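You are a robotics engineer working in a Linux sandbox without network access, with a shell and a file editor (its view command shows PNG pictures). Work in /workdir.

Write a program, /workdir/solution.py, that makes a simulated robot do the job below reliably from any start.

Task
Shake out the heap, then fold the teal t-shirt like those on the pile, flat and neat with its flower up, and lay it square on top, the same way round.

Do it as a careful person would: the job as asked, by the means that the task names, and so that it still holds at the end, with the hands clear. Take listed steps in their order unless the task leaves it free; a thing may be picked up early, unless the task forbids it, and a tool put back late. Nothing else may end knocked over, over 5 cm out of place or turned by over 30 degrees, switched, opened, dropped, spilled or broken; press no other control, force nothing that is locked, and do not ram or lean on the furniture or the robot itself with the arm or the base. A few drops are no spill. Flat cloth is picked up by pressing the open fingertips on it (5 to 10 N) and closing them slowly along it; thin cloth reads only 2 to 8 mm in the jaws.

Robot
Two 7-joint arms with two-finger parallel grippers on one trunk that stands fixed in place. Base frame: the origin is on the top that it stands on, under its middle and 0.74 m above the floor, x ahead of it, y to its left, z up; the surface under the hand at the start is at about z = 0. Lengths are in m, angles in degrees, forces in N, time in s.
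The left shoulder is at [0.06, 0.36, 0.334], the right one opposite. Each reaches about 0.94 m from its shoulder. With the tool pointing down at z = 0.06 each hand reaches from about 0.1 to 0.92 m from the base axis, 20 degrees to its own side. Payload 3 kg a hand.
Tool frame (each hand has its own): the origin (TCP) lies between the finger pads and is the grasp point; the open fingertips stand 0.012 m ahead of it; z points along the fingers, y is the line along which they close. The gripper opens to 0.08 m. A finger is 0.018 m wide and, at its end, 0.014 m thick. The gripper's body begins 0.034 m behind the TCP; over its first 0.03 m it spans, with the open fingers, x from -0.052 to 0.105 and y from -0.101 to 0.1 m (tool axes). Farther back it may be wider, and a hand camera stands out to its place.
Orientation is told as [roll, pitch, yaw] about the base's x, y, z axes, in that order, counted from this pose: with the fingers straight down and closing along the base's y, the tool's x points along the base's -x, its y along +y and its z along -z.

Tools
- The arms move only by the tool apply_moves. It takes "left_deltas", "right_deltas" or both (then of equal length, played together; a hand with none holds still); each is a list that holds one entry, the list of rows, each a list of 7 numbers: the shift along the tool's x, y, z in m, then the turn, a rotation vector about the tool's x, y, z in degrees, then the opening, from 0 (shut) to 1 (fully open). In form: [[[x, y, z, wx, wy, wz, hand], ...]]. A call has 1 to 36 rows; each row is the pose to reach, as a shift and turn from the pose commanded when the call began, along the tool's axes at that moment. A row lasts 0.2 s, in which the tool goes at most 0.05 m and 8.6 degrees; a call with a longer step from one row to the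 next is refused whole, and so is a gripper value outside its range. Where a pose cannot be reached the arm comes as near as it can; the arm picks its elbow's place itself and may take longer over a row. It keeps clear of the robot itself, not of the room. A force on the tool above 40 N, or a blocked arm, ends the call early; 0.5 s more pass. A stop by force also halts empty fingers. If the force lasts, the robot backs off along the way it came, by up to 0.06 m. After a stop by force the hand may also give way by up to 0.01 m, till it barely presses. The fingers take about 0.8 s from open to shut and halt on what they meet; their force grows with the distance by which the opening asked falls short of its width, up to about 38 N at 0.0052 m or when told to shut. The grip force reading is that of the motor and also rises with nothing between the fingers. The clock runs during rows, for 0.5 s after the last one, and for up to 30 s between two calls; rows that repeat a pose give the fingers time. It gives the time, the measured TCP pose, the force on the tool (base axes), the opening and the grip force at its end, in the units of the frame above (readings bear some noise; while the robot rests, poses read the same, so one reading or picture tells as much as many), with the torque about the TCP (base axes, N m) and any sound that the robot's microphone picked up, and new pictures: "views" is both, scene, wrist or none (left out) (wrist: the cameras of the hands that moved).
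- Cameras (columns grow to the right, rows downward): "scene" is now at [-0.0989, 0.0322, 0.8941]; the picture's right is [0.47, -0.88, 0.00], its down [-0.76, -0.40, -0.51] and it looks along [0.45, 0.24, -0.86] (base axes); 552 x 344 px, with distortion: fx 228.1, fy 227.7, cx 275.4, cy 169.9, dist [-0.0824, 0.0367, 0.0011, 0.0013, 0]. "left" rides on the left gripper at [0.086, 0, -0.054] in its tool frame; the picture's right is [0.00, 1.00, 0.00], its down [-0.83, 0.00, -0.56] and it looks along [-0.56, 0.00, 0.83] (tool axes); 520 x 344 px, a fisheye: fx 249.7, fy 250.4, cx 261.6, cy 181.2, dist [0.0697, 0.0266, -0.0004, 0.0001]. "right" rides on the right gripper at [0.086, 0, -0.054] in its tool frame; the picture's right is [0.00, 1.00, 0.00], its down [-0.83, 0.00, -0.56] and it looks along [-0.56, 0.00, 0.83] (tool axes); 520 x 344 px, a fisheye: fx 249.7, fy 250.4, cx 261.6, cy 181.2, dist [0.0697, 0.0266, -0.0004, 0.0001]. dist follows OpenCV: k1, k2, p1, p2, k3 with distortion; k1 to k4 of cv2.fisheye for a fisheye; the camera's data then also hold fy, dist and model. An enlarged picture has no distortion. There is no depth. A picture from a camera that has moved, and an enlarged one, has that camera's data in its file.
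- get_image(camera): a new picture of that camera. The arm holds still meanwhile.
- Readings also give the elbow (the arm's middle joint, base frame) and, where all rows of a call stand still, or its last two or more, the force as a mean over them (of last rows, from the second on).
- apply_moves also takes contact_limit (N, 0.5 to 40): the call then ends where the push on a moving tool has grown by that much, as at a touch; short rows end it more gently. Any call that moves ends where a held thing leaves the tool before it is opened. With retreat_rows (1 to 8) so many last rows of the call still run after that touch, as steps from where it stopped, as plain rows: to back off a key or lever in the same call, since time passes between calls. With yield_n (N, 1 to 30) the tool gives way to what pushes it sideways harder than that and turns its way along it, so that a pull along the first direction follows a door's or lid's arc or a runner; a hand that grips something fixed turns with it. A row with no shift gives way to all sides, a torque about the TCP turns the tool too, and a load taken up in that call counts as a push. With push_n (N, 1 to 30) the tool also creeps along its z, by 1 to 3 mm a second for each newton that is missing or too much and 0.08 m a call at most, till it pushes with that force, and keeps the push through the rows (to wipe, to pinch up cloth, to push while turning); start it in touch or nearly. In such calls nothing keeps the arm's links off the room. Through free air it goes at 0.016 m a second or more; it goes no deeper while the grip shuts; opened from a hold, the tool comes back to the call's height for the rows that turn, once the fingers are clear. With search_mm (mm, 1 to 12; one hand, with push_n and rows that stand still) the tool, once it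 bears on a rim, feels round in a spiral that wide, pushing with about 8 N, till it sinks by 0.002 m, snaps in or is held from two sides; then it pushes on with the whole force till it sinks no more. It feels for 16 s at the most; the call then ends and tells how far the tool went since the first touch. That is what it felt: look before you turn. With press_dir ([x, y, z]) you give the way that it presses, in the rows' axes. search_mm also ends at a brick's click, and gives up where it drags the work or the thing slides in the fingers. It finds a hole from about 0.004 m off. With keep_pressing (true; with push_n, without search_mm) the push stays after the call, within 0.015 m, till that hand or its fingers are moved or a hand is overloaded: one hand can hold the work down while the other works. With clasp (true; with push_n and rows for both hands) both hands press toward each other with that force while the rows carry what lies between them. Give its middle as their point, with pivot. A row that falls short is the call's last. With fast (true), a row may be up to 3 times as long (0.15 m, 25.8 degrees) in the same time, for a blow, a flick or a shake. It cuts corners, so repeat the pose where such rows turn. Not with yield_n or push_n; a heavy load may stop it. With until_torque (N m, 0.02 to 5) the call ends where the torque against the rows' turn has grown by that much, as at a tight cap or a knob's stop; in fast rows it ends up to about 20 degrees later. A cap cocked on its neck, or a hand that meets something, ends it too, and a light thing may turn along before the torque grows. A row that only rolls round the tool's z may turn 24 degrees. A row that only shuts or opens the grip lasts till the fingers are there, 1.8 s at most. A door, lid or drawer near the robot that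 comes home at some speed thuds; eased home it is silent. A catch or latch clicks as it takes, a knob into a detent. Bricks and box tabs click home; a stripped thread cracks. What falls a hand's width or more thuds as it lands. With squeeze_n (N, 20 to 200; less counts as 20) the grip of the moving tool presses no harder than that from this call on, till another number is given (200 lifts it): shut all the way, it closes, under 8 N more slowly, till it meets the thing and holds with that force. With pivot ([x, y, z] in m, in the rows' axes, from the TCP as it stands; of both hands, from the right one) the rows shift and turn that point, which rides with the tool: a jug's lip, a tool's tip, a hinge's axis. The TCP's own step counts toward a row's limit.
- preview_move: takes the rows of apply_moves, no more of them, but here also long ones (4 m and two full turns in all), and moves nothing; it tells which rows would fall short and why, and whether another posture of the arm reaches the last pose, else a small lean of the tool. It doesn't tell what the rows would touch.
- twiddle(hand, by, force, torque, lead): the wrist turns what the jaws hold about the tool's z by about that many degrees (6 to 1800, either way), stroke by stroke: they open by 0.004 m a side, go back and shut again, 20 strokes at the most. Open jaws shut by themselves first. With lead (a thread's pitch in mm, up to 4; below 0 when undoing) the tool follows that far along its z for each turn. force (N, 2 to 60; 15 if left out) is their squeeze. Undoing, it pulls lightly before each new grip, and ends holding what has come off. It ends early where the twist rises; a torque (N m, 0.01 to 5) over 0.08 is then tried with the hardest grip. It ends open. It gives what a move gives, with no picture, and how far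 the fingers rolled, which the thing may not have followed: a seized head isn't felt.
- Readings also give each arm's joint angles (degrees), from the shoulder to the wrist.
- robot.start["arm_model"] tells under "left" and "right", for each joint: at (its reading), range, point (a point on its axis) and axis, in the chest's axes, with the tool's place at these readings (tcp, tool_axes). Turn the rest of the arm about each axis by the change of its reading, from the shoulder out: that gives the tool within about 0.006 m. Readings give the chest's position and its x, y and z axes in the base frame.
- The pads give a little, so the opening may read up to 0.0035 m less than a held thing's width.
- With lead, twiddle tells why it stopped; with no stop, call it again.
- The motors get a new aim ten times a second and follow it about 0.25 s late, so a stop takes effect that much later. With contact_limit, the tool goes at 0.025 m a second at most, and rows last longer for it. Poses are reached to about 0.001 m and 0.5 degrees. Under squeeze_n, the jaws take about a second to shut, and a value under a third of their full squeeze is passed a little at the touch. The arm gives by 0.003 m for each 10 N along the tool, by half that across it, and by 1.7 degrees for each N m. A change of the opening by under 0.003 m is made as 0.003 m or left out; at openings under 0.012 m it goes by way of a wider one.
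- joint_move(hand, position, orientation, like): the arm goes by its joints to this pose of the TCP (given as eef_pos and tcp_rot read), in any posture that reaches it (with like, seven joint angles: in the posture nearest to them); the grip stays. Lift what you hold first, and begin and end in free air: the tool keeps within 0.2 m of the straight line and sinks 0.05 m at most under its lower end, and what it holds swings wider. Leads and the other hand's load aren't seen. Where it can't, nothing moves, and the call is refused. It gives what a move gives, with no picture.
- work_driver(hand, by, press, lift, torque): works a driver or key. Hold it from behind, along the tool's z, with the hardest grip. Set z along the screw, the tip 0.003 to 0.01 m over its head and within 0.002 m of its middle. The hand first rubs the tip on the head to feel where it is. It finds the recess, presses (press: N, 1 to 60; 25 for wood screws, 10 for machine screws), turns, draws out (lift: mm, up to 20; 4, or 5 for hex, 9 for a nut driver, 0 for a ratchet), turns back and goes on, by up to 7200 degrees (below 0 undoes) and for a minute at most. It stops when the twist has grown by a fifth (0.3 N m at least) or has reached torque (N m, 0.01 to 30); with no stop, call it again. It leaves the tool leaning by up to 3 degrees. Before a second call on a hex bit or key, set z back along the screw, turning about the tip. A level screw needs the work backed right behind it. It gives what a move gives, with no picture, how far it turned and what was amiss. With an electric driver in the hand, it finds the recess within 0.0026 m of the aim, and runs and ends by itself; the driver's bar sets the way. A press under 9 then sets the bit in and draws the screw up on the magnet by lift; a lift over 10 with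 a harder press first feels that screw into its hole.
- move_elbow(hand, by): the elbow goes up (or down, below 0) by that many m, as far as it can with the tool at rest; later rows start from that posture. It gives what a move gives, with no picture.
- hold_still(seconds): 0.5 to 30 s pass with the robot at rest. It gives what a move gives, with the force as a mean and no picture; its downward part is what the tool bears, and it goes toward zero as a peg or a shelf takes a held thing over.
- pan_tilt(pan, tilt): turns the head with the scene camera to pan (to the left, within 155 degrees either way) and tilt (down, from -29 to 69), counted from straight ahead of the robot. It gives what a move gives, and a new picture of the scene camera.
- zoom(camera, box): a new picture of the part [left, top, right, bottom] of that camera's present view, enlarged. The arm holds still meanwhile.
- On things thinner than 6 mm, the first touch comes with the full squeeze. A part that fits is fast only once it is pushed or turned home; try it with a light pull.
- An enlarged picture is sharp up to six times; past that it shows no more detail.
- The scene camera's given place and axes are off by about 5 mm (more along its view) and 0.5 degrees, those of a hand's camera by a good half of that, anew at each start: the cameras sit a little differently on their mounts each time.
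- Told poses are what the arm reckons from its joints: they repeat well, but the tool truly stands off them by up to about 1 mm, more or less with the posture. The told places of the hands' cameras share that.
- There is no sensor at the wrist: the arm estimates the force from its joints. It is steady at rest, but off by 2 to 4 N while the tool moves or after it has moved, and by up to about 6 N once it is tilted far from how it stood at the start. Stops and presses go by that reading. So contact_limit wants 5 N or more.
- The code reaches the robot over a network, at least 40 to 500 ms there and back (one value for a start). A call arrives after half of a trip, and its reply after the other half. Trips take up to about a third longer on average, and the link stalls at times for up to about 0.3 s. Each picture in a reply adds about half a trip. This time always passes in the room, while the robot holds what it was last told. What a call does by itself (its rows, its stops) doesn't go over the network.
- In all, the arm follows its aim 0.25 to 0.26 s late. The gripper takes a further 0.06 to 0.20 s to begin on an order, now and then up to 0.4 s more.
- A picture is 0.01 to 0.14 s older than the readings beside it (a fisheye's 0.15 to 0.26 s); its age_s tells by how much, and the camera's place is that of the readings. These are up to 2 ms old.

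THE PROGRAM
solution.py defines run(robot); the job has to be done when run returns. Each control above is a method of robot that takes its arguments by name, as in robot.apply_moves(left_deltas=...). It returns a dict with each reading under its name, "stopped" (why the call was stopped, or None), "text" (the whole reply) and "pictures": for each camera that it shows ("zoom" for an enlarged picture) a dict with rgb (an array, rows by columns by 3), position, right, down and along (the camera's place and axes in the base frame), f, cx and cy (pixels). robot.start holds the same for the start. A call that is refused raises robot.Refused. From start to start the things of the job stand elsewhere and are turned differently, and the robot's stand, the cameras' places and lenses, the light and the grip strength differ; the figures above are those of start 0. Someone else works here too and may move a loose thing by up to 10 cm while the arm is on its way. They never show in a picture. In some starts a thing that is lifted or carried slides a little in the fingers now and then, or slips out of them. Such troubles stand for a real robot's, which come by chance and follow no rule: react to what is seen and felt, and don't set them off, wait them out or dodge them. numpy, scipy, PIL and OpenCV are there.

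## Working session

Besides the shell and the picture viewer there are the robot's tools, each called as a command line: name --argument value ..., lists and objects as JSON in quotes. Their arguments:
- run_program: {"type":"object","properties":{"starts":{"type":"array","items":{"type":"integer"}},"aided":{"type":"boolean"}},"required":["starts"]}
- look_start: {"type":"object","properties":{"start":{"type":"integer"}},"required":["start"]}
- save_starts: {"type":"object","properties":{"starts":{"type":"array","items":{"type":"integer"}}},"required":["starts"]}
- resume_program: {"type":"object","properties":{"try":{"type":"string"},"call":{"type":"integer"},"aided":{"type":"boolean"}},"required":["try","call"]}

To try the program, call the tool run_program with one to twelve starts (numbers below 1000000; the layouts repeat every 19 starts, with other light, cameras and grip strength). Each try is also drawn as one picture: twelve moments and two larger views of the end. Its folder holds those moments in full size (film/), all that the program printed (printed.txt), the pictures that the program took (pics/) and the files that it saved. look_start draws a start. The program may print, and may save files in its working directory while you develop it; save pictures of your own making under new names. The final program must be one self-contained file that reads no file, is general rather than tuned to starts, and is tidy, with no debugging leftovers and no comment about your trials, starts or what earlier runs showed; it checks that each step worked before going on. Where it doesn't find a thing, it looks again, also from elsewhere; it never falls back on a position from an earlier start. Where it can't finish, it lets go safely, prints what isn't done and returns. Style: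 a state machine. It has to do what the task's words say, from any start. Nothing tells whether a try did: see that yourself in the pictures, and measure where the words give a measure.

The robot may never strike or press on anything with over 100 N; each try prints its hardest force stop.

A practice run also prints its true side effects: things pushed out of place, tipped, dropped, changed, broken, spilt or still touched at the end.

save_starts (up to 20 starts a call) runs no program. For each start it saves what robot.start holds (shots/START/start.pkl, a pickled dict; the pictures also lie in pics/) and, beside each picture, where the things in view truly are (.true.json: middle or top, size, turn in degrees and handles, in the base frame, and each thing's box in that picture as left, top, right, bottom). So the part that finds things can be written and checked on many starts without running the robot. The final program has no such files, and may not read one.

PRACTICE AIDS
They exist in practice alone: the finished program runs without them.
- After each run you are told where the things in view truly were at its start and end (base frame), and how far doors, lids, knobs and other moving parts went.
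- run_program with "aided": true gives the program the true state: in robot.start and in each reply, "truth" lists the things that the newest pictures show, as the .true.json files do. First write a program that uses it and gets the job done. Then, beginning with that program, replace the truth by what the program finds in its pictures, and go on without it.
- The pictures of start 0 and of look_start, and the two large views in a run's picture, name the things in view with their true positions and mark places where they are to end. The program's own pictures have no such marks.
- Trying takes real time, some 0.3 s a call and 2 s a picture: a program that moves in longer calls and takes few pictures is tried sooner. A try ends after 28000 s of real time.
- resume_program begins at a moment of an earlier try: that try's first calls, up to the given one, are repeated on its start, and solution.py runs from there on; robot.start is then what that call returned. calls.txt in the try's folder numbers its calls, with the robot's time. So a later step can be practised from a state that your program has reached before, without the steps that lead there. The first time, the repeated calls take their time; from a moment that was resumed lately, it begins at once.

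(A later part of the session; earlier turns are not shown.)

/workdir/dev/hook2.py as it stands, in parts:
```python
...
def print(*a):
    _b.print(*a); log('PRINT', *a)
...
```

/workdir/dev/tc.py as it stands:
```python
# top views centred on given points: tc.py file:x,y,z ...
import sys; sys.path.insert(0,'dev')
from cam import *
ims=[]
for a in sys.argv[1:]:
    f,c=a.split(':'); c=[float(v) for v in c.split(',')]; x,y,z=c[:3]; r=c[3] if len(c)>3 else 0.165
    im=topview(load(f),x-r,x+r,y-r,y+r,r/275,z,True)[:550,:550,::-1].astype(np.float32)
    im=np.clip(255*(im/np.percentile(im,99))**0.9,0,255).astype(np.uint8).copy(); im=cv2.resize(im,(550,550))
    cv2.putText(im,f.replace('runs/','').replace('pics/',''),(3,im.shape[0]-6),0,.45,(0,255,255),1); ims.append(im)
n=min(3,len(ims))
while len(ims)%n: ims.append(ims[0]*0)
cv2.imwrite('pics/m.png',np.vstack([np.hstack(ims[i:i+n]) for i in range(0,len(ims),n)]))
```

```bash
cd /workdir && for r in 045_start110 042_start72 040_start53; do echo $r; grep -h "STATE tow" -B8 -A22 runs/$r/log.txt | grep -v TRUE | cut -c1-420; done; grep -n "15" dev/mock.py | head
```

```text
045_start110
   as_folded Frame([0.31, 0.021] -10deg 0.219x0.188) [0.39, 0.003] 41.668 0.036
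   flowers [[[0.39, 0.003], -10, 0.97]]
#113 apply n=7 t=228.6 w=1498 | l 0.162 0.603 0.284 F 1.1 -0.6 -0.1 w 0.0799 q -30 -42 -29 157 -25 84 -10
   PILE [[[0.106, 0.573, 0.031], -121.0], [[0.115, 0.576, 0.01], -123.0]]
#115 apply n=6 t=231.4 w=1502 | l 0.420 0.341 0.360 F 1.4 -1.4 0.0 w 0.0799 q 3 -35 0 148 0 67 3
   as_folded Frame([0.01, 0.633] -31deg 0.219x0.181) [0.069, 0.597] 46.089 0.036
   as_folded Frame([0.01, 0.633] -31deg 0.219x0.181) [0.069, 0.597] 46.089 0.036
STATE tow after call 115 wall 1502
   goal Frame([0.014, 0.63] -31deg 0.219x0.188) packet Frame([0.099, 0.66] -31deg 0.219x0.188) spin 0.0 misfit 0.069 pulls [[-1, [[-0.002, 0.545], 0.0]]]
   draw 1 [[[0.36, 0.173], -16], [[0.354, 0.247], -21], [[0.335, 0.315], -20], [[0.307, 0.378], -17], [[0.274, 0.435], -13], [[0.241, 0.488], -10], [[0.21, 0.536], -8], [[0.185, 0.58], -7], [[0.166, 0.621], -7], [[0.156, 0.657], -10], [[0.154, 0.689], -13], [[0.159, 0.713], -17]]
   pinch {'left': [[0.335, 0.091, 0.02], -5.038, [-0.509, -0.076, -0.858]]}
#116 apply n=6 t=236.5 w=1510 | l 0.372 0.095 0.082 F -0.1 -1.7 0.9 w 0.0449 q 19 17 14 138 21 50 9
#117 apply n=3 t=237.7 w=1515 | l 0.346 0.091 0.038 F 1.0 0.2 1.1 w 0.0449 q 20 22 15 140 23 43 8
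#118 apply n=18 t=241.9 w=1554 | l 0.336 0.071 0.022 F 1.5 2.8 5.1 w 0.0083 q 22 26 17 139 24 40 10
#119 apply n=27 t=248.1 w=1629 | l 0.156 0.713 0.070 F -0.2 -1.3 -1.3 w 0.0073 q -30 13 -36 153 -43 34 -50
   let_go {'left': [[0.159, 0.713, 0.072], -22.246, [-0.508, 0.078, -0.858]]}
#120 apply n=1 t=249.3 w=1642 | l 0.156 0.713 0.070 F -0.5 -0.8 -0.8 w 0.0403 q -30 13 -36 153 -43 34 -50
#121 apply n=3 t=250.5 w=1647 | l 0.192 0.708 0.130 F 0.8 -1.4 0.0 w 0.0403 q -26 1 -34 152 -40 47 -51
#122 apply n=8 t=252.8 w=1650 | l 0.419 0.341 0.357 F 0.8 -1.7 1.7 w 0.0799 q -0 -35 3 148 2 67 2
STATE check_stack after call 122 wall 1650
#123 apply n=6 t=254.8 w=1653 | l 0.224 0.586 0.337 F -0.4 -1.3 -0.5 w 0.0799 q -13 -50 -22 157 -35 87 -49
   PILE [[[0.106, 0.573, 0.031], -121.0], [[0.115, 0.576, 0.01], -123.0]]
#125 apply n=6 t=257.0 w=1656 | l 0.419 0.340 0.357 F 0.4 -0.9 -1.0 w 0.0799 q 1 -35 2 148 1 67 2
   flowers [[[0.184, 0.633], -13, 0.88], [[0.067, 0.6], -26, 0.69]]
   STACK Frame([0.11, 0.654] -13deg 0.219x0.188) goal Frame([0.014, 0.63] -31deg 0.219x0.188) misfit 0.139
   goal Frame([0.014, 0.63] -31deg 0.219x0.188) packet Frame([0.11, 0.654] -13deg 0.219x0.188) spin 17.4 misfit 0.139 pulls [[-1, [[-0.005, 0.554], -15.229]]]
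STATE nudge after call 125 wall 1657
   goal Frame([0.014, 0.63] -31deg 0.219x0.188) packet Frame([0.11, 0.654] -13deg 0.219x0.188) spin 17.4 misfit 0.139 pulls [[-1, [[-0.005, 0.554], -15.229]]]
   draw -1 [[[0.089, 0.564], -5], [[0.058, 0.561], -9], [[0.027, 0.557], -12], [[-0.005, 0.554], -15]]
042_start72
   as_folded Frame([0.339, 0.004] -2deg 0.229x0.186) [0.428, -0.001] 42.518 0.036
   flowers [[[0.428, -0.001], -5, 0.92]]
#104 apply n=7 t=216.0 w=1560 | l 0.157 0.602 0.284 F -1.0 -0.7 -0.4 w 0.0796 q -26 -44 -32 158 -28 86 -8
   PILE [[[0.106, 0.573, 0.031], -121.0], [[0.115, 0.576, 0.01], -123.0]]
#106 apply n=6 t=218.8 w=1566 | l 0.420 0.341 0.358 F -0.7 -0.3 0.7 w 0.0796 q 7 -35 -3 148 -2 67 5
   as_folded Frame([0.009, 0.627] -31deg 0.218x0.181) [0.068, 0.592] 42.292 0.036
   as_folded Frame([0.009, 0.627] -31deg 0.218x0.181) [0.068, 0.592] 42.292 0.036
STATE tow after call 106 wall 1566
   draw 1 [[[0.351, 0.117], -7], [[0.334, 0.17], -13], [[0.315, 0.23], -18], [[0.295, 0.293], -21], [[0.274, 0.359], -24], [[0.253, 0.423], -25], [[0.232, 0.485], -26], [[0.213, 0.543], -27], [[0.196, 0.595], -27], [[0.182, 0.639], -28], [[0.17, 0.676], -28], [[0.161, 0.701], -28]]
   pinch {'left': [[0.353, 0.071, 0.019], 2.998, [-0.251, -0.148, -0.957]]}
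#107 apply n=6 t=223.6 w=1573 | l 0.370 0.082 0.084 F -0.7 -0.2 -1.1 w 0.0445 q 25 11 13 148 26 30 17
#108 apply n=3 t=225.6 w=1585 | l 0.356 0.074 0.033 F 0.1 -1.1 -0.2 w 0.0445 q 26 20 15 147 30 22 14
#109 apply n=18 t=229.7 w=1638 | l 0.354 0.054 0.020 F -1.6 0.7 4.8 w 0.0085 q 28 24 16 144 30 20 16
#110 apply n=26 t=235.7 w=1734 | l 0.160 0.700 0.073 F -0.1 -0.4 -0.9 w 0.0078 q -34 8 -36 158 -28 25 -69
   let_go {'left': [[0.161, 0.701, 0.072], -24.901, [-0.291, -0.013, -0.957]]}
#111 apply n=1 t=236.8 w=1748 | l 0.161 0.700 0.072 F -0.5 -0.3 -0.3 w 0.0398 q -34 8 -36 158 -28 25 -69
#112 apply n=3 t=238.1 w=1752 | l 0.181 0.701 0.140 F 0.0 -1.3 -0.2 w 0.0398 q -32 -6 -36 157 -31 40 -67
#113 apply n=8 t=240.6 w=1755 | l 0.421 0.338 0.358 F 0.4 -1.2 1.2 w 0.0796 q -5 -35 8 148 4 67 -1
STATE check_stack after call 113 wall 1755
#114 apply n=6 t=242.5 w=1757 | l 0.234 0.574 0.340 F -0.3 0.0 0.0 w 0.0796 q -17 -49 -16 157 -31 85 -50
   PILE [[[0.106, 0.573, 0.031], -121.0], [[0.115, 0.576, 0.01], -123.0]]
#116 apply n=5 t=244.4 w=1763 | l 0.421 0.338 0.357 F -0.7 0.0 0.0 w 0.0796 q -5 -34 7 147 4 68 0
   flowers [[[0.202, 0.619], -19, 0.95], [[0.07, 0.596], -28, 0.79]]
   STACK Frame([0.121, 0.643] -16deg 0.229x0.186) goal Frame([0.009, 0.627] -31deg 0.229x0.186) misfit 0.131
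   goal Frame([0.009, 0.627] -31deg 0.229x0.186) packet Frame([0.121, 0.643] -16deg 0.229x0.186) spin 14.4 misfit 0.131 pulls [[-1, [[-0.011, 0.54], -10.624]]]
STATE nudge after call 116 wall 1764
   goal Frame([0.009, 0.627] -31deg 0.229x0.186) packet Frame([0.121, 0.643] -16deg 0.229x0.186) spin 14.4 misfit 0.131 pulls [[-1, [[-0.011, 0.54], -10.624]]]
   draw -1 [[[0.089, 0.556], -3], [[0.056, 0.55], -6], [[0.023, 0.545], -9], [[-0.011, 0.54], -11]]
   pinch {'left': [[0.116, 0.56, 0.058], 78.931, [0.022, -0.514, -0.858]]}
040_start53
#3 apply n=7 t=224.7 w=13 | r 0.420 -0.360 0.360 F -1.1 -1.8 -1.1 w 0.0801 q -0 -35 0 148 -0 67 0
   as_folded Frame([0.322, -0.018] 6deg 0.224x0.180) [0.398, -0.005] 45.094 0.035
#4 apply n=7 t=226.8 w=15 | l 0.156 0.606 0.286 F -0.1 -0.6 0.3 w 0.0801 q -30 -42 -29 157 -26 85 -11
   PILE [[[0.107, 0.573, 0.031], -121.0], [[0.115, 0.576, 0.01], -123.0]]
#6 apply n=6 t=228.9 w=19 | l 0.420 0.339 0.359 F -0.2 1.7 1.2 w 0.0801 q 3 -35 0 148 0 68 3
   as_folded Frame([0.009, 0.633] -31deg 0.221x0.182) [0.068, 0.596] 42.534 0.037
   as_folded Frame([0.009, 0.633] -31deg 0.221x0.182) [0.068, 0.596] 42.534 0.037
STATE tow after call 6 wall 19
   draw 1 [[[0.316, 0.108], -9], [[0.304, 0.164], -18], [[0.291, 0.227], -25], [[0.276, 0.294], -30], [[0.261, 0.362], -34], [[0.246, 0.43], -36], [[0.23, 0.495], -37], [[0.215, 0.555], -38], [[0.2, 0.609], -38], [[0.185, 0.655], -38], [[0.173, 0.692], -37], [[0.163, 0.718], -37]]
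   pinch {'left': [[0.328, 0.056, 0.019], 10.613, [-0.23, -0.18, -0.957]]}
#7 apply n=6 t=233.3 w=25 | l 0.343 0.070 0.086 F -1.2 -0.7 1.2 w 0.0451 q 23 10 20 151 32 26 23
#8 apply n=3 t=234.5 w=29 | l 0.331 0.060 0.035 F 0.9 0.2 1.1 w 0.0451 q 24 20 22 150 34 17 20
#9 apply n=12 t=237.5 w=52 | l 0.332 0.041 0.026 F 0.7 -0.3 3.4 w 0.0042 q 26 23 21 147 33 16 23
#10 apply n=27 t=243.5 w=113 | l 0.162 0.718 0.070 F 0.6 0.2 0.9 w 0.0038 q -38 10 -32 155 -25 24 -73
   let_go {'left': [[0.163, 0.718, 0.071], -25.903, [-0.292, -0.008, -0.957]]}
#11 apply n=1 t=244.8 w=125 | l 0.163 0.717 0.070 F -0.6 0.7 0.5 w 0.0399 q -38 10 -32 155 -25 24 -73
#12 apply n=3 t=246.0 w=127 | l 0.182 0.717 0.137 F 0.6 -0.6 0.4 w 0.0399 q -36 -3 -32 154 -28 39 -71
#13 apply n=8 t=248.5 w=129 | l 0.420 0.339 0.359 F 0.4 1.4 -0.8 w 0.0798 q -8 -36 10 148 6 67 -3
STATE check_stack after call 13 wall 129
#14 apply n=6 t=250.4 w=132 | l 0.231 0.591 0.339 F -0.4 -0.3 -0.6 w 0.0798 q -22 -47 -15 157 -30 82 -54
   PILE [[[0.107, 0.573, 0.031], -121.0], [[0.115, 0.576, 0.01], -123.0]]
#16 apply n=6 t=253.2 w=136 | l 0.419 0.340 0.359 F 1.2 -0.5 0.0 w 0.0798 q -8 -36 10 148 6 67 -3
   STACK Frame([0.134, 0.645] -9deg 0.224x0.180) goal Frame([0.011, 0.631] -31deg 0.224x0.180) misfit 0.165
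   goal Frame([0.011, 0.631] -31deg 0.224x0.180) packet Frame([0.134, 0.645] -9deg 0.224x0.180) spin 21.8 misfit 0.165 pulls [[-1, [[-0.006, 0.542], -17.556]]]
STATE nudge after call 16 wall 136
   goal Frame([0.011, 0.631] -31deg 0.224x0.180) packet Frame([0.134, 0.645] -9deg 0.224x0.180) spin 21.8 misfit 0.165 pulls [[-1, [[-0.006, 0.542], -17.556]]]
   draw -1 [[[0.109, 0.557], -6], [[0.071, 0.552], -11], [[0.032, 0.547], -14], [[-0.006, 0.542], -18]]
   pinch {'left': [[0.153, 0.562, 0.058], 86.014, [0.085, -0.507, -0.858]]}
#17 apply n=8 t=257.2 w=141 | l 0.148 0.598 0.117 F -1.1 -1.9 1.3 w 0.0448 q -49 -8 -29 163 10 53 -1
9:    h=[(0,0.157),(0.26,0.157)]+t+[(0.39,0.135),(0.44,0.055),(0.425,0)]
19:        s.far=0.645 if c[0]<0.15 else 0.745; s.left=0.545 if c[1]<0 else 0.845
44:        H,W=pic['rgb'].shape[:2]; im=np.full((H,W,3),(120,115,110),np.uint8)
97:        terms=dict(wall=np.minimum(rig.room.to_far_wall(b)-.015,rig.room.to_left_wall(b)-.025),own=gap(b[:,WRIST],RADIUS[WRIST],b[:,TRUNK],RADIUS[TRUNK])-.02,mast=gap(b[:,WRIST],RADIUS[WRIST],MAST[:,:3],MAST[:,3])-.01,gnd=3*rig.room.to_ground(b))
122:            j=1 if n%2 else -1; m.cloth=[c+[x,j*y] for x,y in ((-.01,.26),(.05,.2),(.18,.05),(.25,-.07),(.27,-.14),(.15,-.15),(.03,-.2),(-.01,-.26))]
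124:            m.cloth=[c+p for p in ((-.01,.235),(.05,.2),(.06,.157),(.33,.157),(.33,-.157),(.06,-.157),(.05,-.2),(-.01,-.235))]
```

```bash
cd /workdir && cat > dev/ps.py <<'EOF'
import sys,re,json,numpy as np
for run in sys.argv[1:]:
    L=open(run+'/log.txt').read()
    for m in re.finditer('STATE check_packet',L):
        b=L[m.start():m.start()+9000]
        T=re.search(r'TRUE (\{[^\n]*)',b); f=re.search(r'as_folded (Frame\([^)]*\)|None)',b); fl=re.search(r'flowers (.*)',b)
        if not T: continue
        T=json.loads(T.group(1)); C=np.array(T['corners'])[:,:2]
        nxt=re.findall(r'STATE (\w+)',b)[1:2]
        print(run[5:],'true',np.round([np.linalg.norm(C[1]-C[0]),np.linalg.norm(C[2]-C[1])],3),'centre',C.mean(0).round(3),'top',T['top_z'],f and f.group(1),fl and fl.group(1),nxt)
    S=[m for m in re.finditer(r'TRUE (\{[^\n]*)',L[L.find('STATE check_stack'):])] if 'STATE check_stack' in L else []
    for s in S[:3]:
        T=json.loads(s.group(1)); C=np.array(T['corners'])[:,:2]
        print('      stack',np.round([np.linalg.norm(C[1]-C[0]),np.linalg.norm(C[2]-C[1])],3),T['top_z'])
EOF
python3 dev/ps.py runs/045_* runs/044_start93 runs/042_start7*; grep -h TRUE runs/044_start93/log.txt | tail -1
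```

```text
045_start100 true [0.209 0.153] centre [0.508 0.007] top 0.041 Frame([0.399, 0.012] -3deg 0.221x0.173) [[[0.479, 0.009], -2, 0.94]] ['tow']
      stack [0.163 0.189] 0.083
      stack [0.165 0.194] 0.08
      stack [0.165 0.194] 0.08
045_start101 true [0.187 0.197] centre [ 0.492 -0.144] top 0.04 Frame([0.382, -0.147] 4deg 0.218x0.198) [[[0.464, -0.143], 5, 0.97]] ['tow']
      stack [0.18  0.182] 0.082
      stack [0.192 0.167] 0.072
      stack [0.201 0.153] 0.072
045_start102 true [0.186 0.214] centre [ 0.505 -0.185] top 0.041 Frame([0.399, -0.185] 1deg 0.216x0.177) [[[0.482, -0.182], 4, 0.92]] ['tow']
      stack [0.166 0.193] 0.075
      stack [0.182 0.204] 0.076
      stack [0.182 0.204] 0.076
045_start103 true [0.211 0.163] centre [0.47  0.032] top 0.035 Frame([0.362, 0.062] -13deg 0.229x0.179) [[[0.453, 0.038], -11, 0.93]] ['tow']
      stack [0.159 0.195] 0.071
      stack [0.168 0.191] 0.077
      stack [0.168 0.191] 0.077
045_start104 true [0.209 0.196] centre [ 0.508 -0.16 ] top 0.037 Frame([0.398, -0.16] 1deg 0.223x0.222) [[[0.483, -0.172], -1, 0.98]] ['recover']
045_start105 true [0.164 0.191] centre [ 0.492 -0.192] top 0.045 None [[[0.458, -0.181], 3, 0.83]] ['recover']
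045_start108 true [0.167 0.218] centre [0.508 0.012] top 0.038 Frame([0.4, 0.013] -0deg 0.219x0.173) [[[0.485, 0.009], -3, 0.91]] ['tow']
      stack [0.15  0.185] 0.077
      stack [0.157 0.201] 0.088
      stack [0.157 0.201] 0.088
045_start110 true [0.213 0.155] centre [0.413 0.006] top 0.038 Frame([0.31, 0.021] -10deg 0.219x0.188) [[[0.39, 0.003], -10, 0.97]] ['tow']
      stack [0.203 0.17 ] 0.074
      stack [0.193 0.188] 0.082
      stack [0.193 0.188] 0.082
045_start114 true [0.184 0.182] centre [ 0.508 -0.015] top 0.075 Frame([0.409, -0.027] 8deg 0.204x0.182) [[[0.484, -0.014], 19, 0.73]] ['recover']
045_start116 true [0.176 0.208] centre [ 0.513 -0.004] top 0.044 Frame([0.402, -0.0] -1deg 0.215x0.189) [[[0.48, -0.001], 6, 0.96]] ['tow']
      stack [0.168 0.189] 0.08
      stack [0.173 0.201] 0.076
044_start93 true [0.221 0.165] centre [0.43  0.009] top 0.044 Frame([0.318, 0.012] -4deg 0.241x0.191) [[[0.418, 0.0], -7, 0.94]] ['tow']
      stack [0.216 0.152] 0.081
      stack [0.203 0.175] 0.082
042_start70 true [0.215 0.161] centre [0.513 0.007] top 0.033 Frame([0.407, 0.011] -3deg 0.222x0.185) [[[0.491, 0.005], -1, 0.94]] ['tow']
      stack [0.218 0.168] 0.076
042_start72 true [0.175 0.217] centre [ 0.445 -0.003] top 0.04 Frame([0.339, 0.004] -2deg 0.229x0.186) [[[0.428, -0.001], -5, 0.92]] ['tow']
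      stack [0.205 0.166] 0.072
      stack [0.198 0.194] 0.08
042_start74 true [0.205 0.161] centre [0.427 0.032] top 0.042 Frame([0.315, 0.052] -9deg 0.227x0.192) [[[0.405, 0.038], -7, 0.92]] ['tow']
      stack [0.202 0.165] 0.079
      stack [0.193 0.19 ] 0.076
042_start77 true [0.262 0.173] centre [ 0.495 -0.006] top 0.057 None [[[0.463, -0.028], 20, 0.66]] ['recover']
#127 TRUE {"corners":[[0.04,0.496,0.067],[0.242,0.473,0.054],[0.265,0.646,0.048],[0.049,0.68,0.046]],"top_z":0.082,"own_corners":[[0.188,0.599,0.05],[0.2,0.544,0.051],[0.158,0.537,0.056],[0.192,0.63,0.053]],"lies_open":0.3,"neck":[0.26,0.548,0.043]}
```

```bash
cd /workdir && for r in runs/045_start10[0-38] runs/045_start11[06] runs/044_* runs/042_*; do echo $r; grep -h "PILE" $r/log.txt | uniq | tail -4; done 2>/dev/null | cut -c1-200; grep -h "STATE tow" -A14 runs/045_start100/log.txt | grep -v TRUE | cut -c1-420
```

```text
runs/045_start100
   PILE [[[0.259, 0.552, 0.031], -75.0], [[0.269, 0.564, 0.01], -77.0]]
   PILE [[[0.249, 0.573, 0.031], -59.0], [[0.262, 0.572, 0.01], -66.0]]
runs/045_start101
   PILE [[[0.205, 0.169, 0.031], -98.0], [[0.215, 0.165, 0.01], -101.0]]
   PILE [[[0.204, 0.168, 0.031], -97.0], [[0.215, 0.165, 0.01], -100.0]]
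   PILE [[[0.2, 0.158, 0.031], -92.0], [[0.213, 0.163, 0.01], -98.0]]
runs/045_start102
   PILE [[[0.212, 0.151, 0.031], -72.0], [[0.221, 0.161, 0.01], -75.0]]
runs/045_start103
   PILE [[[0.181, 0.567, 0.031], -86.0], [[0.193, 0.573, 0.01], -89.0]]
   PILE [[[0.18, 0.567, 0.031], -86.0], [[0.193, 0.573, 0.01], -89.0]]
   PILE [[[0.169, 0.548, 0.031], -83.0], [[0.193, 0.573, 0.01], -89.0]]
runs/045_start108
   PILE [[[0.183, 0.562, 0.031], -95.0], [[0.193, 0.56, 0.01], -98.0]]
   PILE [[[0.174, 0.549, 0.031], -93.0], [[0.193, 0.56, 0.01], -98.0]]
runs/045_start110
   PILE [[[0.106, 0.573, 0.031], -121.0], [[0.115, 0.576, 0.01], -123.0]]
   PILE [[[0.101, 0.57, 0.031], -120.0], [[0.113, 0.575, 0.01], -123.0]]
runs/045_start116
   PILE [[[0.226, 0.519, 0.031], -84.0], [[0.238, 0.527, 0.01], -87.0]]
   PILE [[[0.225, 0.515, 0.031], -84.0], [[0.238, 0.526, 0.01], -87.0]]
runs/044_start84
   PILE [[[0.181, 0.567, 0.031], -86.0], [[0.193, 0.573, 0.01], -89.0]]
runs/044_start85
   PILE [[[0.245, 0.2, 0.031], -106.0], [[0.255, 0.201, 0.01], -108.0]]
   PILE [[[0.245, 0.2, 0.031], -106.0]]
   PILE [[[0.245, 0.2, 0.031], -106.0], [[0.255, 0.201, 0.01], -108.0]]
runs/044_start86
   PILE [[[0.223, 0.153, 0.031], -111.0], [[0.233, 0.157, 0.01], -114.0]]
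   PILE [[[0.223, 0.153, 0.031], -111.0]]
   PILE [[[0.223, 0.153, 0.031], -111.0], [[0.233, 0.157, 0.01], -114.0]]
runs/044_start87
   PILE [[[0.248, 0.52, 0.031], -97.0], [[0.258, 0.516, 0.01], -99.0]]
runs/044_start88
   PILE [[[0.246, 0.17, 0.031], -84.0], [[0.258, 0.178, 0.01], -86.0]]
runs/044_start90
   PILE [[[0.238, 0.146, 0.031], -91.0], [[0.248, 0.148, 0.01], -94.0]]
runs/044_start91
   PILE [[[0.106, 0.573, 0.031], -121.0], [[0.115, 0.576, 0.01], -123.0]]
runs/044_start92
   PILE [[[0.233, 0.139, 0.031], -97.0], [[0.243, 0.136, 0.01], -99.0]]
runs/044_start93
   PILE [[[0.16, 0.569, 0.031], -98.0], [[0.17, 0.565, 0.01], -100.0]]
runs/044_start94
   PILE [[[0.251, 0.513, 0.031], -107.0], [[0.26, 0.514, 0.01], -109.0]]
runs/044_start96
   PILE [[[0.249, 0.513, 0.031], -102.0], [[0.258, 0.511, 0.01], -104.0]]
runs/044_start98
   PILE [[[0.182, 0.556, 0.031], -100.0], [[0.192, 0.553, 0.01], -102.0]]
runs/042_start66
   PILE [[[0.245, 0.2, 0.031], -106.0], [[0.255, 0.201, 0.01], -108.0]]
   PILE [[[0.245, 0.2, 0.031], -106.0]]
   PILE [[[0.245, 0.2, 0.031], -106.0], [[0.255, 0.201, 0.01], -108.0]]
runs/042_start67
   PILE [[[0.223, 0.153, 0.031], -111.0], [[0.233, 0.157, 0.01], -114.0]]
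runs/042_start68
   PILE [[[0.248, 0.52, 0.031], -97.0], [[0.258, 0.516, 0.01], -99.0]]
runs/042_start69
   PILE [[[0.246, 0.17, 0.031], -84.0], [[0.258, 0.178, 0.01], -86.0]]
runs/042_start70
   PILE [[[0.183, 0.562, 0.031], -95.0], [[0.193, 0.56, 0.01], -98.0]]
runs/042_start72
   PILE [[[0.106, 0.573, 0.031], -121.0], [[0.115, 0.576, 0.01], -123.0]]
   PILE [[[0.107, 0.573, 0.031], -121.0], [[0.115, 0.576, 0.01], -123.0]]
runs/042_start74
   PILE [[[0.16, 0.569, 0.031], -98.0], [[0.17, 0.565, 0.01], -100.0]]
runs/042_start76
   PILE [[[0.163, 0.562, 0.031], -107.0], [[0.173, 0.563, 0.01], -110.0]]
runs/042_start77
   PILE [[[0.249, 0.513, 0.031], -102.0], [[0.258, 0.511, 0.01], -104.0]]
runs/042_start78
   PILE [[[0.226, 0.519, 0.031], -84.0], [[0.238, 0.527, 0.01], -87.0]]
runs/042_start81
   PILE [[[0.259, 0.552, 0.031], -75.0], [[0.269, 0.564, 0.01], -77.0]]
runs/042_start83
   PILE [[[0.212, 0.151, 0.031], -72.0], [[0.221, 0.161, 0.01], -75.0]]
STATE tow after call 117 wall 1605
   goal Frame([0.161, 0.52] 16deg 0.221x0.173) packet Frame([0.205, 0.598] 16deg 0.221x0.173) spin 0.0 misfit 0.065 pulls [[-1, [[0.203, 0.456], 0.0]]]
   draw 1 [[[0.431, 0.166], -16], [[0.441, 0.245], -28], [[0.453, 0.318], -37], [[0.463, 0.385], -41], [[0.468, 0.446], -43], [[0.465, 0.501], -42], [[0.45, 0.548], -38], [[0.423, 0.588], -30], [[0.382, 0.62], -20], [[0.33, 0.645], -9], [[0.269, 0.664], 3], [[0.212, 0.675], 13]]
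   pinch {'left': [[0.42, 0.081, 0.019], 22.341, [-0.188, -0.223, -0.957]]}
#118 apply n=6 t=256.5 w=1612 | l 0.431 0.097 0.085 F 1.9 -0.2 0.5 w 0.0450 q 17 15 16 143 28 29 28
#119 apply n=3 t=257.8 w=1616 | l 0.420 0.085 0.035 F 2.6 -0.7 0.2 w 0.0450 q 18 24 17 141 30 21 26
#120 apply n=18 t=262.0 w=1660 | l 0.424 0.065 0.020 F 1.7 1.0 6.8 w 0.0068 q 20 28 17 138 29 19 28
#121 apply n=29 t=268.5 w=1769 | l 0.213 0.674 0.071 F 2.4 -1.3 -0.6 w 0.0065 q -36 10 -26 153 7 36 -35
   let_go {'left': [[0.212, 0.675, 0.072], 35.298, [-0.134, -0.259, -0.957]]}
#122 apply n=1 t=269.8 w=1784 | l 0.213 0.674 0.071 F 1.8 -1.1 -0.7 w 0.0403 q -36 10 -26 153 7 36 -35
#123 apply n=3 t=271.0 w=1798 | l 0.223 0.693 0.138 F 0.9 -0.7 -0.7 w 0.0403 q -35 -0 -29 150 -1 48 -29
#124 apply n=7 t=273.2 w=1802 | l 0.422 0.339 0.358 F 2.0 0.1 0.0 w 0.0799 q -5 -35 8 148 4 67 -1
STATE check_stack after call 124 wall 1802
#125 apply n=7 t=275.3 w=1805 | l 0.310 0.561 0.339 F 2.2 -0.9 -0.1 w 0.0799 q -10 -44 -15 156 -34 74 -69
```

```bash
cd /workdir && python3 dev/sp.py 045_start104 045_start105 045_start114 045_start101 && python3 dev/sd.py runs/045_* 2>&1 | cut -c1-250
```

```text
045_start104 /154_right.png /167_right.png
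045_start105 /139_right.png /153_right.png
045_start114 /144_right.png /160_right.png
045_start101 /158_right.png /172_right.png
runs/045_start100 ['094_right.png', '110_right.png', '125_right.png'] L 0.425
    l u320 v 179->  36 yaw  -24 tilt 20 | r u 30 v 130->  53 yaw  -12 tilt 20 | [] 
      before  135  151  153  153  178  185  187  152 
      after    60   75   86   87   86   86   86   84   neck moved -0 other moved -3 1 -0
    r u320 v 188->  32 yaw   24 tilt 20 | l u 30 v 143->  39 yaw   12 tilt 20 | [] 
      before  149  154  158  160  187  192  186  136 
      after    73   76   83   85   85   85   84   84   neck moved 5 other moved -6 2 7
runs/045_start101 ['124_right.png', '144_right.png', '158_right.png'] L 0.430
    l u325 v 204->  13 yaw    1 tilt 10 | r u 30 v 145->  40 yaw    1 tilt 10 | [] 
      before  149  156  158  158  193  207  172  163 
      after    74   85   89   92   95   98   99   99   neck moved -3 other moved -1 -2 -0
    r u325 v 196->  16 yaw  169 tilt 10 | l u 30 v 150->  35 yaw    1 tilt 10 | [] 
      before  154  155  159  158  208  203  193  156 
      after    89   93   95   97   94   95   96   94   neck moved 2 other moved -3 1 1
runs/045_start102 ['125_right.png', '138_right.png', '155_right.png'] L 0.419
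    l u314 v 165->  47 yaw   -2 tilt 20 | r u 30 v 140->  39 yaw  -26 tilt 20 | [] 
      before  145  155  156  153  162  167  162  140 
      after    85   93   93   95  107  117   91   87   neck moved -0 other moved -2 1 1
    r u314 v 193->   7 yaw  -14 tilt 20 | l u 31 v 140->  39 yaw   -2 tilt 20 | [] 
      before  145  154  153  152  201  195  179  132 
      after    84   84   84   82   78   76   75   73   neck moved 3 other moved 2 1 0
runs/045_start103 ['082_right.png', '097_right.png', '112_right.png'] L 0.424
    l u319 v 201->  13 yaw   -5 tilt  0 | r u 30 v 143->  38 yaw   -5 tilt 20 | [] 
      before  147  155  160  162  190  206  184  126 
      after    87   90   92   92   92   93   94   94   neck moved 8 other moved 2 4 4
    r u319 v 164->  47 yaw  175 tilt 20 | l u 44 v 137->  44 yaw   19 tilt 20 | [] 
      before  140  146  148  148  159  169  168  117 
      after    86   78   85   85   89   95   85   85   neck moved 4 other moved -2 2 5
runs/045_start104 ['125_right.png', '140_right.png', '154_right.png'] L 0.423
    l u318 v 174->  45 yaw   -1 tilt 20 | r u 30 v 141->  45 yaw  -13 tilt 20 | [] 
      before  146  157  159  159  170  179  184  128 
      after    93   98  104  107  107  108  109  109   neck moved -0 other moved -3 1 0
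    r u318 v 175->  27 yaw  -13 tilt 20 | l u 33 v 146->  37 yaw   -1 tilt 20 | [] 
      before  151  151  149  150  162  182  184  145 
      after    90   94   95   92   91   90   98  100   neck moved 2 other moved -0 1 2
runs/045_start105 ['109_right.png', '123_right.png', '139_right.png'] L 0.425
    l u321 v 156->  63 yaw    5 tilt 20 | r u 35 v 137->  48 yaw  -19 tilt 20 | [] 
      before  141  154  156  157  159  161  157  150 
      after    67   74   81   82  114  107  103   98   neck moved -6 other moved -5 -0 1
    r u320 v 235-> -34 yaw  161 tilt 10 | l u 30 v 153->  31 yaw    5 tilt 10 | [] 
      before  158  160  161  162  222  240  187  142 
      after    84   88   86   84   83   82   79   75   neck moved -1 other moved -12 -1 1
runs/045_start108 ['134_right.png', '149_right.png', '163_right.png'] L 0.423
    l u318 v 197->  18 yaw  -14 tilt 20 | r u 30 v 136->  45 yaw   -2 tilt 20 | [] 
      before  142  153  156  159  195  202  182  127 
      after    83   87   89   90   88   87   84   84   neck moved -0 other moved 1 2 2
    r u318 v 169->  49 yaw   22 tilt 20 | l u 33 v 138->  44 yaw   10 tilt 20 | [] 
      before  143  148  148  149  158  174  171  139 
      after    78   78   85   86   84   87   88   85   neck moved -0 other moved 2 3 3
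runs/045_start110 ['094_right.png', '108_right.png', '122_right.png'] L 0.432
    l u326 v 193->  22 yaw  -14 tilt 10 | r u 30 v 140->  42 yaw  -14 tilt 20 | [] 
      before  145  155  157  159  198  198  191  164 
      after    83   86   87   86   86   86   85   85   neck moved -7 other moved -6 -6 -7
    r u326 v 186->  33 yaw  178 tilt 10 | l u 35 v 148->  35 yaw   22 tilt 20 | [] 
      before  151  159  160  160  179  189  190  146 
      after    67   75   86   86   87   89   89   88   neck moved -6 other moved -7 -5 -2
runs/045_start114 ['114_right.png', '130_right.png', '144_right.png'] L 0.431
    l u326 v 148->  22 yaw   -7 tilt 20 | r u 44 v 139->  48 yaw   -7 tilt 20 | [] 
      before  144  148  144  142  159  154  150  147 
      after    79   81   81   76   69   74   59   67   neck moved -6 other moved -5 -2 -4
    r u326 v 203->  35 yaw    5 tilt 10 | l u 30 v 143->  45 yaw   17 tilt 20 | [] 
      before  148  161  165  167  201  208  195  127 
      after    83   93  100  102  103  105  105  107   neck moved 3 other moved 2 -0 -0
runs/045_start116 ['135_right.png', '149_right.png', '165_right.png'] L 0.433
    l u328 v 201-> -22 yaw  -23 tilt 20 | r u 37 v 135->  48 yaw  -11 tilt 20 | [] 
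      before  141  152  154  156  192  204  183  152 
      after    83   87   87   81   81   85   89   90   neck moved -1 other moved 3 4 4
    r u327 v 193->  29 yaw   25 tilt 20 | l u 34 v 136->  49 yaw   13 tilt 20 | [] 
      before  140  148  153  156  194  198  178  143 
      after    75   88   89   88   89   90   88   88   neck moved -3 other moved -1 1 1
```

View /workdir/pics/m.png

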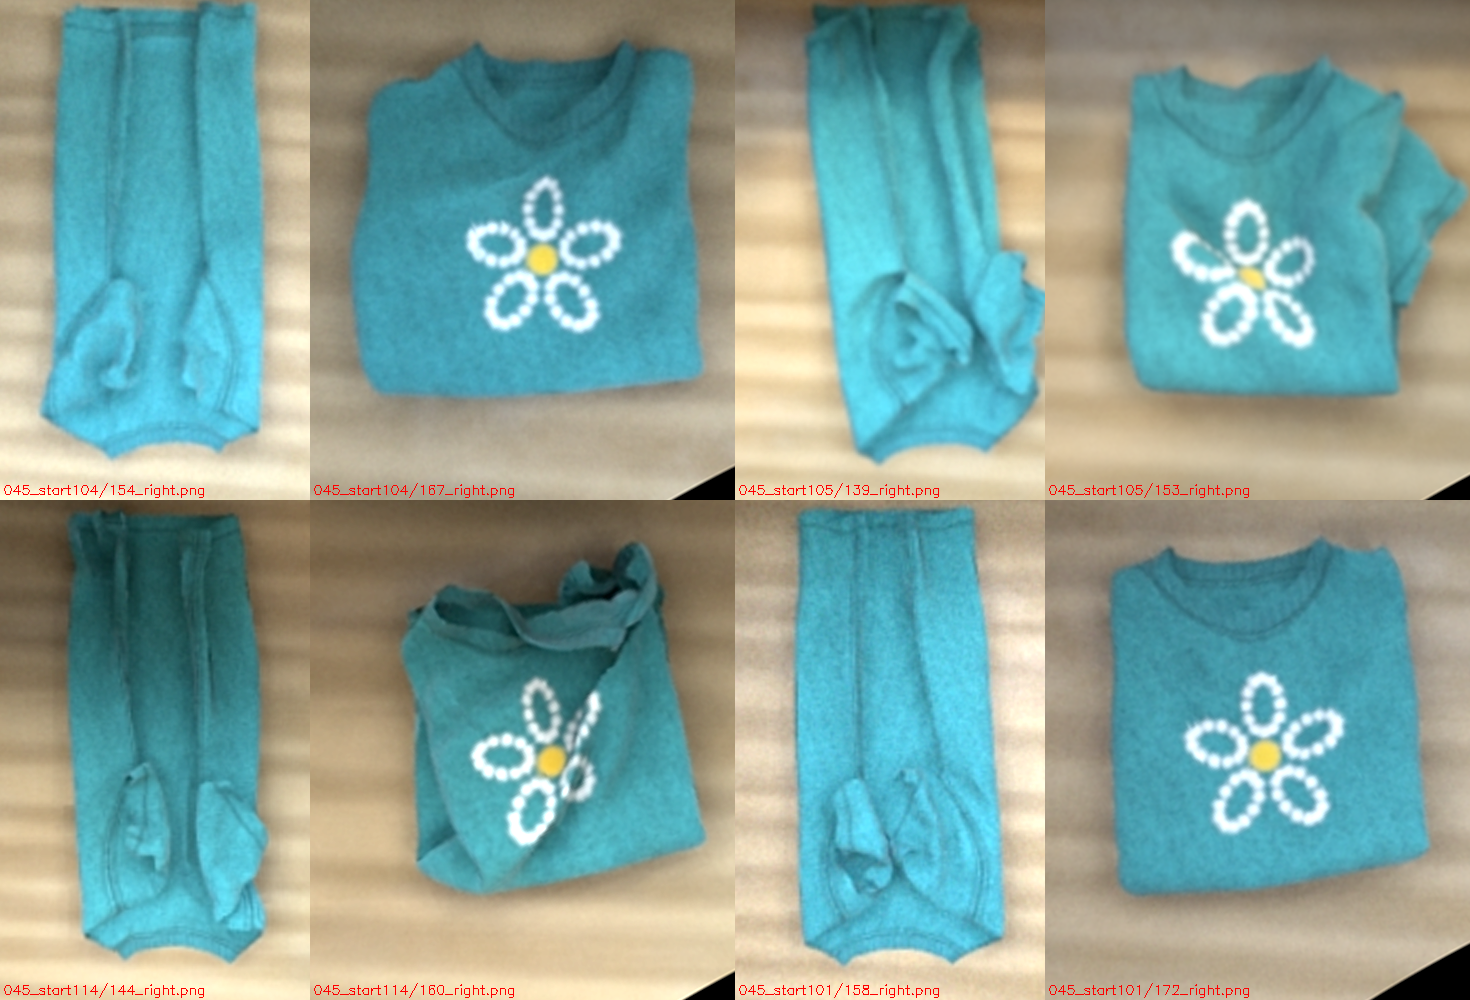

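```bash
cd /workdir && python3 - <<'EOF'
import re,glob,ast,numpy as np
for d in sorted(glob.glob('runs/04[2-5]*')):
    try: L=open(d+'/log.txt').read()
    except: continue
    for blk in L.split('STATE ')[1:]:
        if not blk.startswith('fold_side'): continue
        ex=re.findall(r'excess (-?1\.0) allow (\S+) u0 (\S+) (\[.*\])',blk)
        if len(ex)==2:
            h=ast.literal_eval(ex[0][3]); a=ast.literal_eval(ex[1][3])
            print(d[5:],ex[0][0],'allow',ex[0][1],'hold',h,'after',a, 'D',int(np.median(h)-np.median(a[7:11])))
EOF
```

```text
044_start84 1.0 allow 0.0 hold [3, 2, 2] after [-5, -3, -1, 0, 2, 2, 1, 3, 3, 2, 1, 1] D 0
044_start84 -1.0 allow -0.001 hold [4, 4, 4] after [-11, -14, -7, -4, -1, 0, 0, -2, -1, 0, -1, -3] D 5
044_start85 1.0 allow 0.0 hold [7, 6, 4] after [-11, -8, -2, 2, 4, 4, 7, 6, 6, 6, 3, -4] D 0
044_start85 -1.0 allow -0.002 hold [14, 15, 19] after [-6, -5, -3, 0, 1, 0, 1, -1, 0, 3, 6, 9] D 13
044_start86 1.0 allow 0.0 hold [34, 32, 31] after [-4, -6, -3, 1, 2, 3, 2, 2, 2, 2, 3, 0] D 30
044_start86 -1.0 allow -0.001 hold [24, 24, 23] after [-2, 0, 2, 2, 2, 7, 9, 6, 8, 10, 10, 8] D 15
044_start87 1.0 allow 0.0 hold [17, 16, 16] after [0, 0, -3, -4, -1, 1, 1, 1, 0, -1, -2, -3] D 16
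044_start87 -1.0 allow 0.001 hold [-6, -6, -4] after [-7, -12, -11, -9, -5, -4, -5, -7, -7, -5, -4, -3] D 0
044_start90 1.0 allow 0.0 hold [43, 41, 37] after [-1, -1, -1, -1, 0, 0, 0, -1, 0, 0, 1, 2] D 41
044_start90 -1.0 allow -0.0 hold [10, 10, 9] after [1, 1, 4, 4, 3, 1, -1, -1, -1, 1, 3, 2] D 10
044_start91 1.0 allow 0.0 hold [-3, -3, -3] after [-4, -3, -3, 0, 1, 1, 2, 3, 3, 1, 2, 2] D -5
044_start91 -1.0 allow -0.002 hold [-9, -9, -11] after [-21, -28, -23, -15, -13, -13, -14, -13, -14, -14, -14, -12] D 5
044_start92 1.0 allow 0.0 hold [34, 36, 38] after [-13, -11, -7, -4, -3, -2, -4, -3, -5, -8, -6, -11] D 41
044_start92 -1.0 allow 0.004 hold [17, 18, 19] after [-4, -5, -2, 1, 2, 5, 6, 5, 6, 11, 12, 13] D 9
044_start93 1.0 allow 0.0 hold [4, 3, 2] after [5, 7, 7, 10, 10, 10, 8, 8, 8, 6, 4, 2] D -4
044_start93 -1.0 allow -0.004 hold [18, 16, 20] after [-8, -6, -4, -1, 2, 4, 5, 3, 4, 11, 12, 3] D 10
044_start94 1.0 allow 0.0 hold [-2, -3, -4] after [-14, -12, -3, -2, -1, -2, -2, -3, -5, -6, -6, -7] D 2
044_start94 -1.0 allow 0.004 hold [21, 21, 19] after [-26, -24, -16, -10, -7, -1, 0, -3, -2, 0, -1, -2] D 22
044_start98 1.0 allow 0.0 hold [2, 1, 0] after [-2, 0, 3, 6, 7, 9, 10, 10, 10, 9, 5, 5] D -8
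044_start98 -1.0 allow -0.005 hold [19, 26, 28] after [-21, -23, -17, -11, -7, -4, -3, -2, -3, -1, 2, 4] D 27
045_start100 1.0 allow 0.0 hold [12, 12, 13] after [-27, -25, -15, -6, -3, -1, -2, -1, -3, -2, -3, -6] D 14
045_start100 -1.0 allow 0.002 hold [10, 10, 9] after [-14, -14, -12, -11, -7, -7, -5, -6, -6, -7, -8, -8] D 16
045_start101 1.0 allow 0.0 hold [16, 15, 15] after [-14, -11, -5, -4, -1, 1, 2, 3, 4, 7, 7, 9] D 9
045_start101 -1.0 allow -0.004 hold [8, 7, 7] after [1, 2, 5, 6, 7, 8, 9, 7, 6, 7, 8, 6] D 0
045_start102 1.0 allow 0.0 hold [31, 27, 19] after [-1, 2, 5, 6, 6, 6, 7, 14, 22, 26, 6, 0] D 9
045_start102 -1.0 allow -0.009 hold [-8, -8, -8] after [-2, 0, 0, 1, 1, 0, 2, -1, -4, -5, -6, -7] D -3
045_start103 1.0 allow 0.0 hold [4, 4, 4] after [0, 3, 3, 3, 3, 3, 3, 3, 4, 4, 5, 5] D 0
045_start103 -1.0 allow -0.003 hold [10, 14, 15] after [-1, -20, -11, -5, -3, -3, -2, -2, 3, 6, 1, -3] D 12
045_start104 1.0 allow 0.0 hold [20, 19, 18] after [4, 4, 7, 11, 14, 14, 17, 15, 16, 18, 18, 18] D 2
045_start104 -1.0 allow -0.012 hold [23, 23, 24] after [2, 5, 7, 7, 10, 10, 8, 8, 8, 8, 12, 21] D 15
045_start105 1.0 allow 0.0 hold [27, 29, 27] after [-22, -19, -16, -13, -10, -9, -8, 13, 33, 20, 10, 11] D 10
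045_start105 -1.0 allow -0.012 hold [15, 16, 17] after [-4, -1, 2, 2, 1, 0, 0, -1, 0, -1, 0, -5] D 16
045_start108 1.0 allow 0.0 hold [5, 9, 9] after [-4, -3, 0, 1, 1, 1, 2, 0, 0, -1, -3, -5] D 9
045_start108 -1.0 allow 0.001 hold [0, -2, 0] after [-9, -10, -9, -8, -5, -4, -3, -5, -4, -3, -3, -4] D 3
045_start110 1.0 allow 0.0 hold [-2, -2, -1] after [-3, -2, -1, -2, -2, -3, -2, -3, -4, -4, -4, -5] D 2
045_start110 -1.0 allow 0.003 hold [5, 6, 6] after [-20, -20, -13, -8, -4, -2, -4, -3, -4, -3, -3, -5] D 9
045_start114 1.0 allow 0.0 hold [105, 98, 89] after [-11, -11, -10, -8, -8, -12, -16, -21, -26, -18, -30, -26] D 121
045_start114 -1.0 allow 0.012 hold [6, 5, 5] after [-7, -4, 0, 2, 5, 5, 5, 3, 5, 4, 3, 3] D 1
045_start116 1.0 allow 0.0 hold [38, 35, 31] after [-4, -3, -1, -1, -1, -9, -8, -9, -7, -5, -2, -1] D 41
045_start116 -1.0 allow 0.003 hold [11, 11, 11] after [-13, -4, -2, 1, 1, -1, -3, -5, -3, -3, -5, -6] D 15
```

```bash
cd /workdir && python3 dev/tc.py runs/045_start105/pics/109_right.png:0.45,-0.18,0.006,0.3 runs/045_start114/pics/114_right.png:0.45,0.0,0.006,0.3 runs/045_start104/pics/125_right.png:0.45,-0.17,0.006,0.3 runs/045_start102/pics/125_right.png:0.45,-0.18,0.006,0.3 runs/045_start103/pics/082_right.png:0.4,0.0,0.006,0.3 runs/045_start108/pics/134_right.png:0.45,0.0,0.006,0.3
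```

```text
(no output)
```

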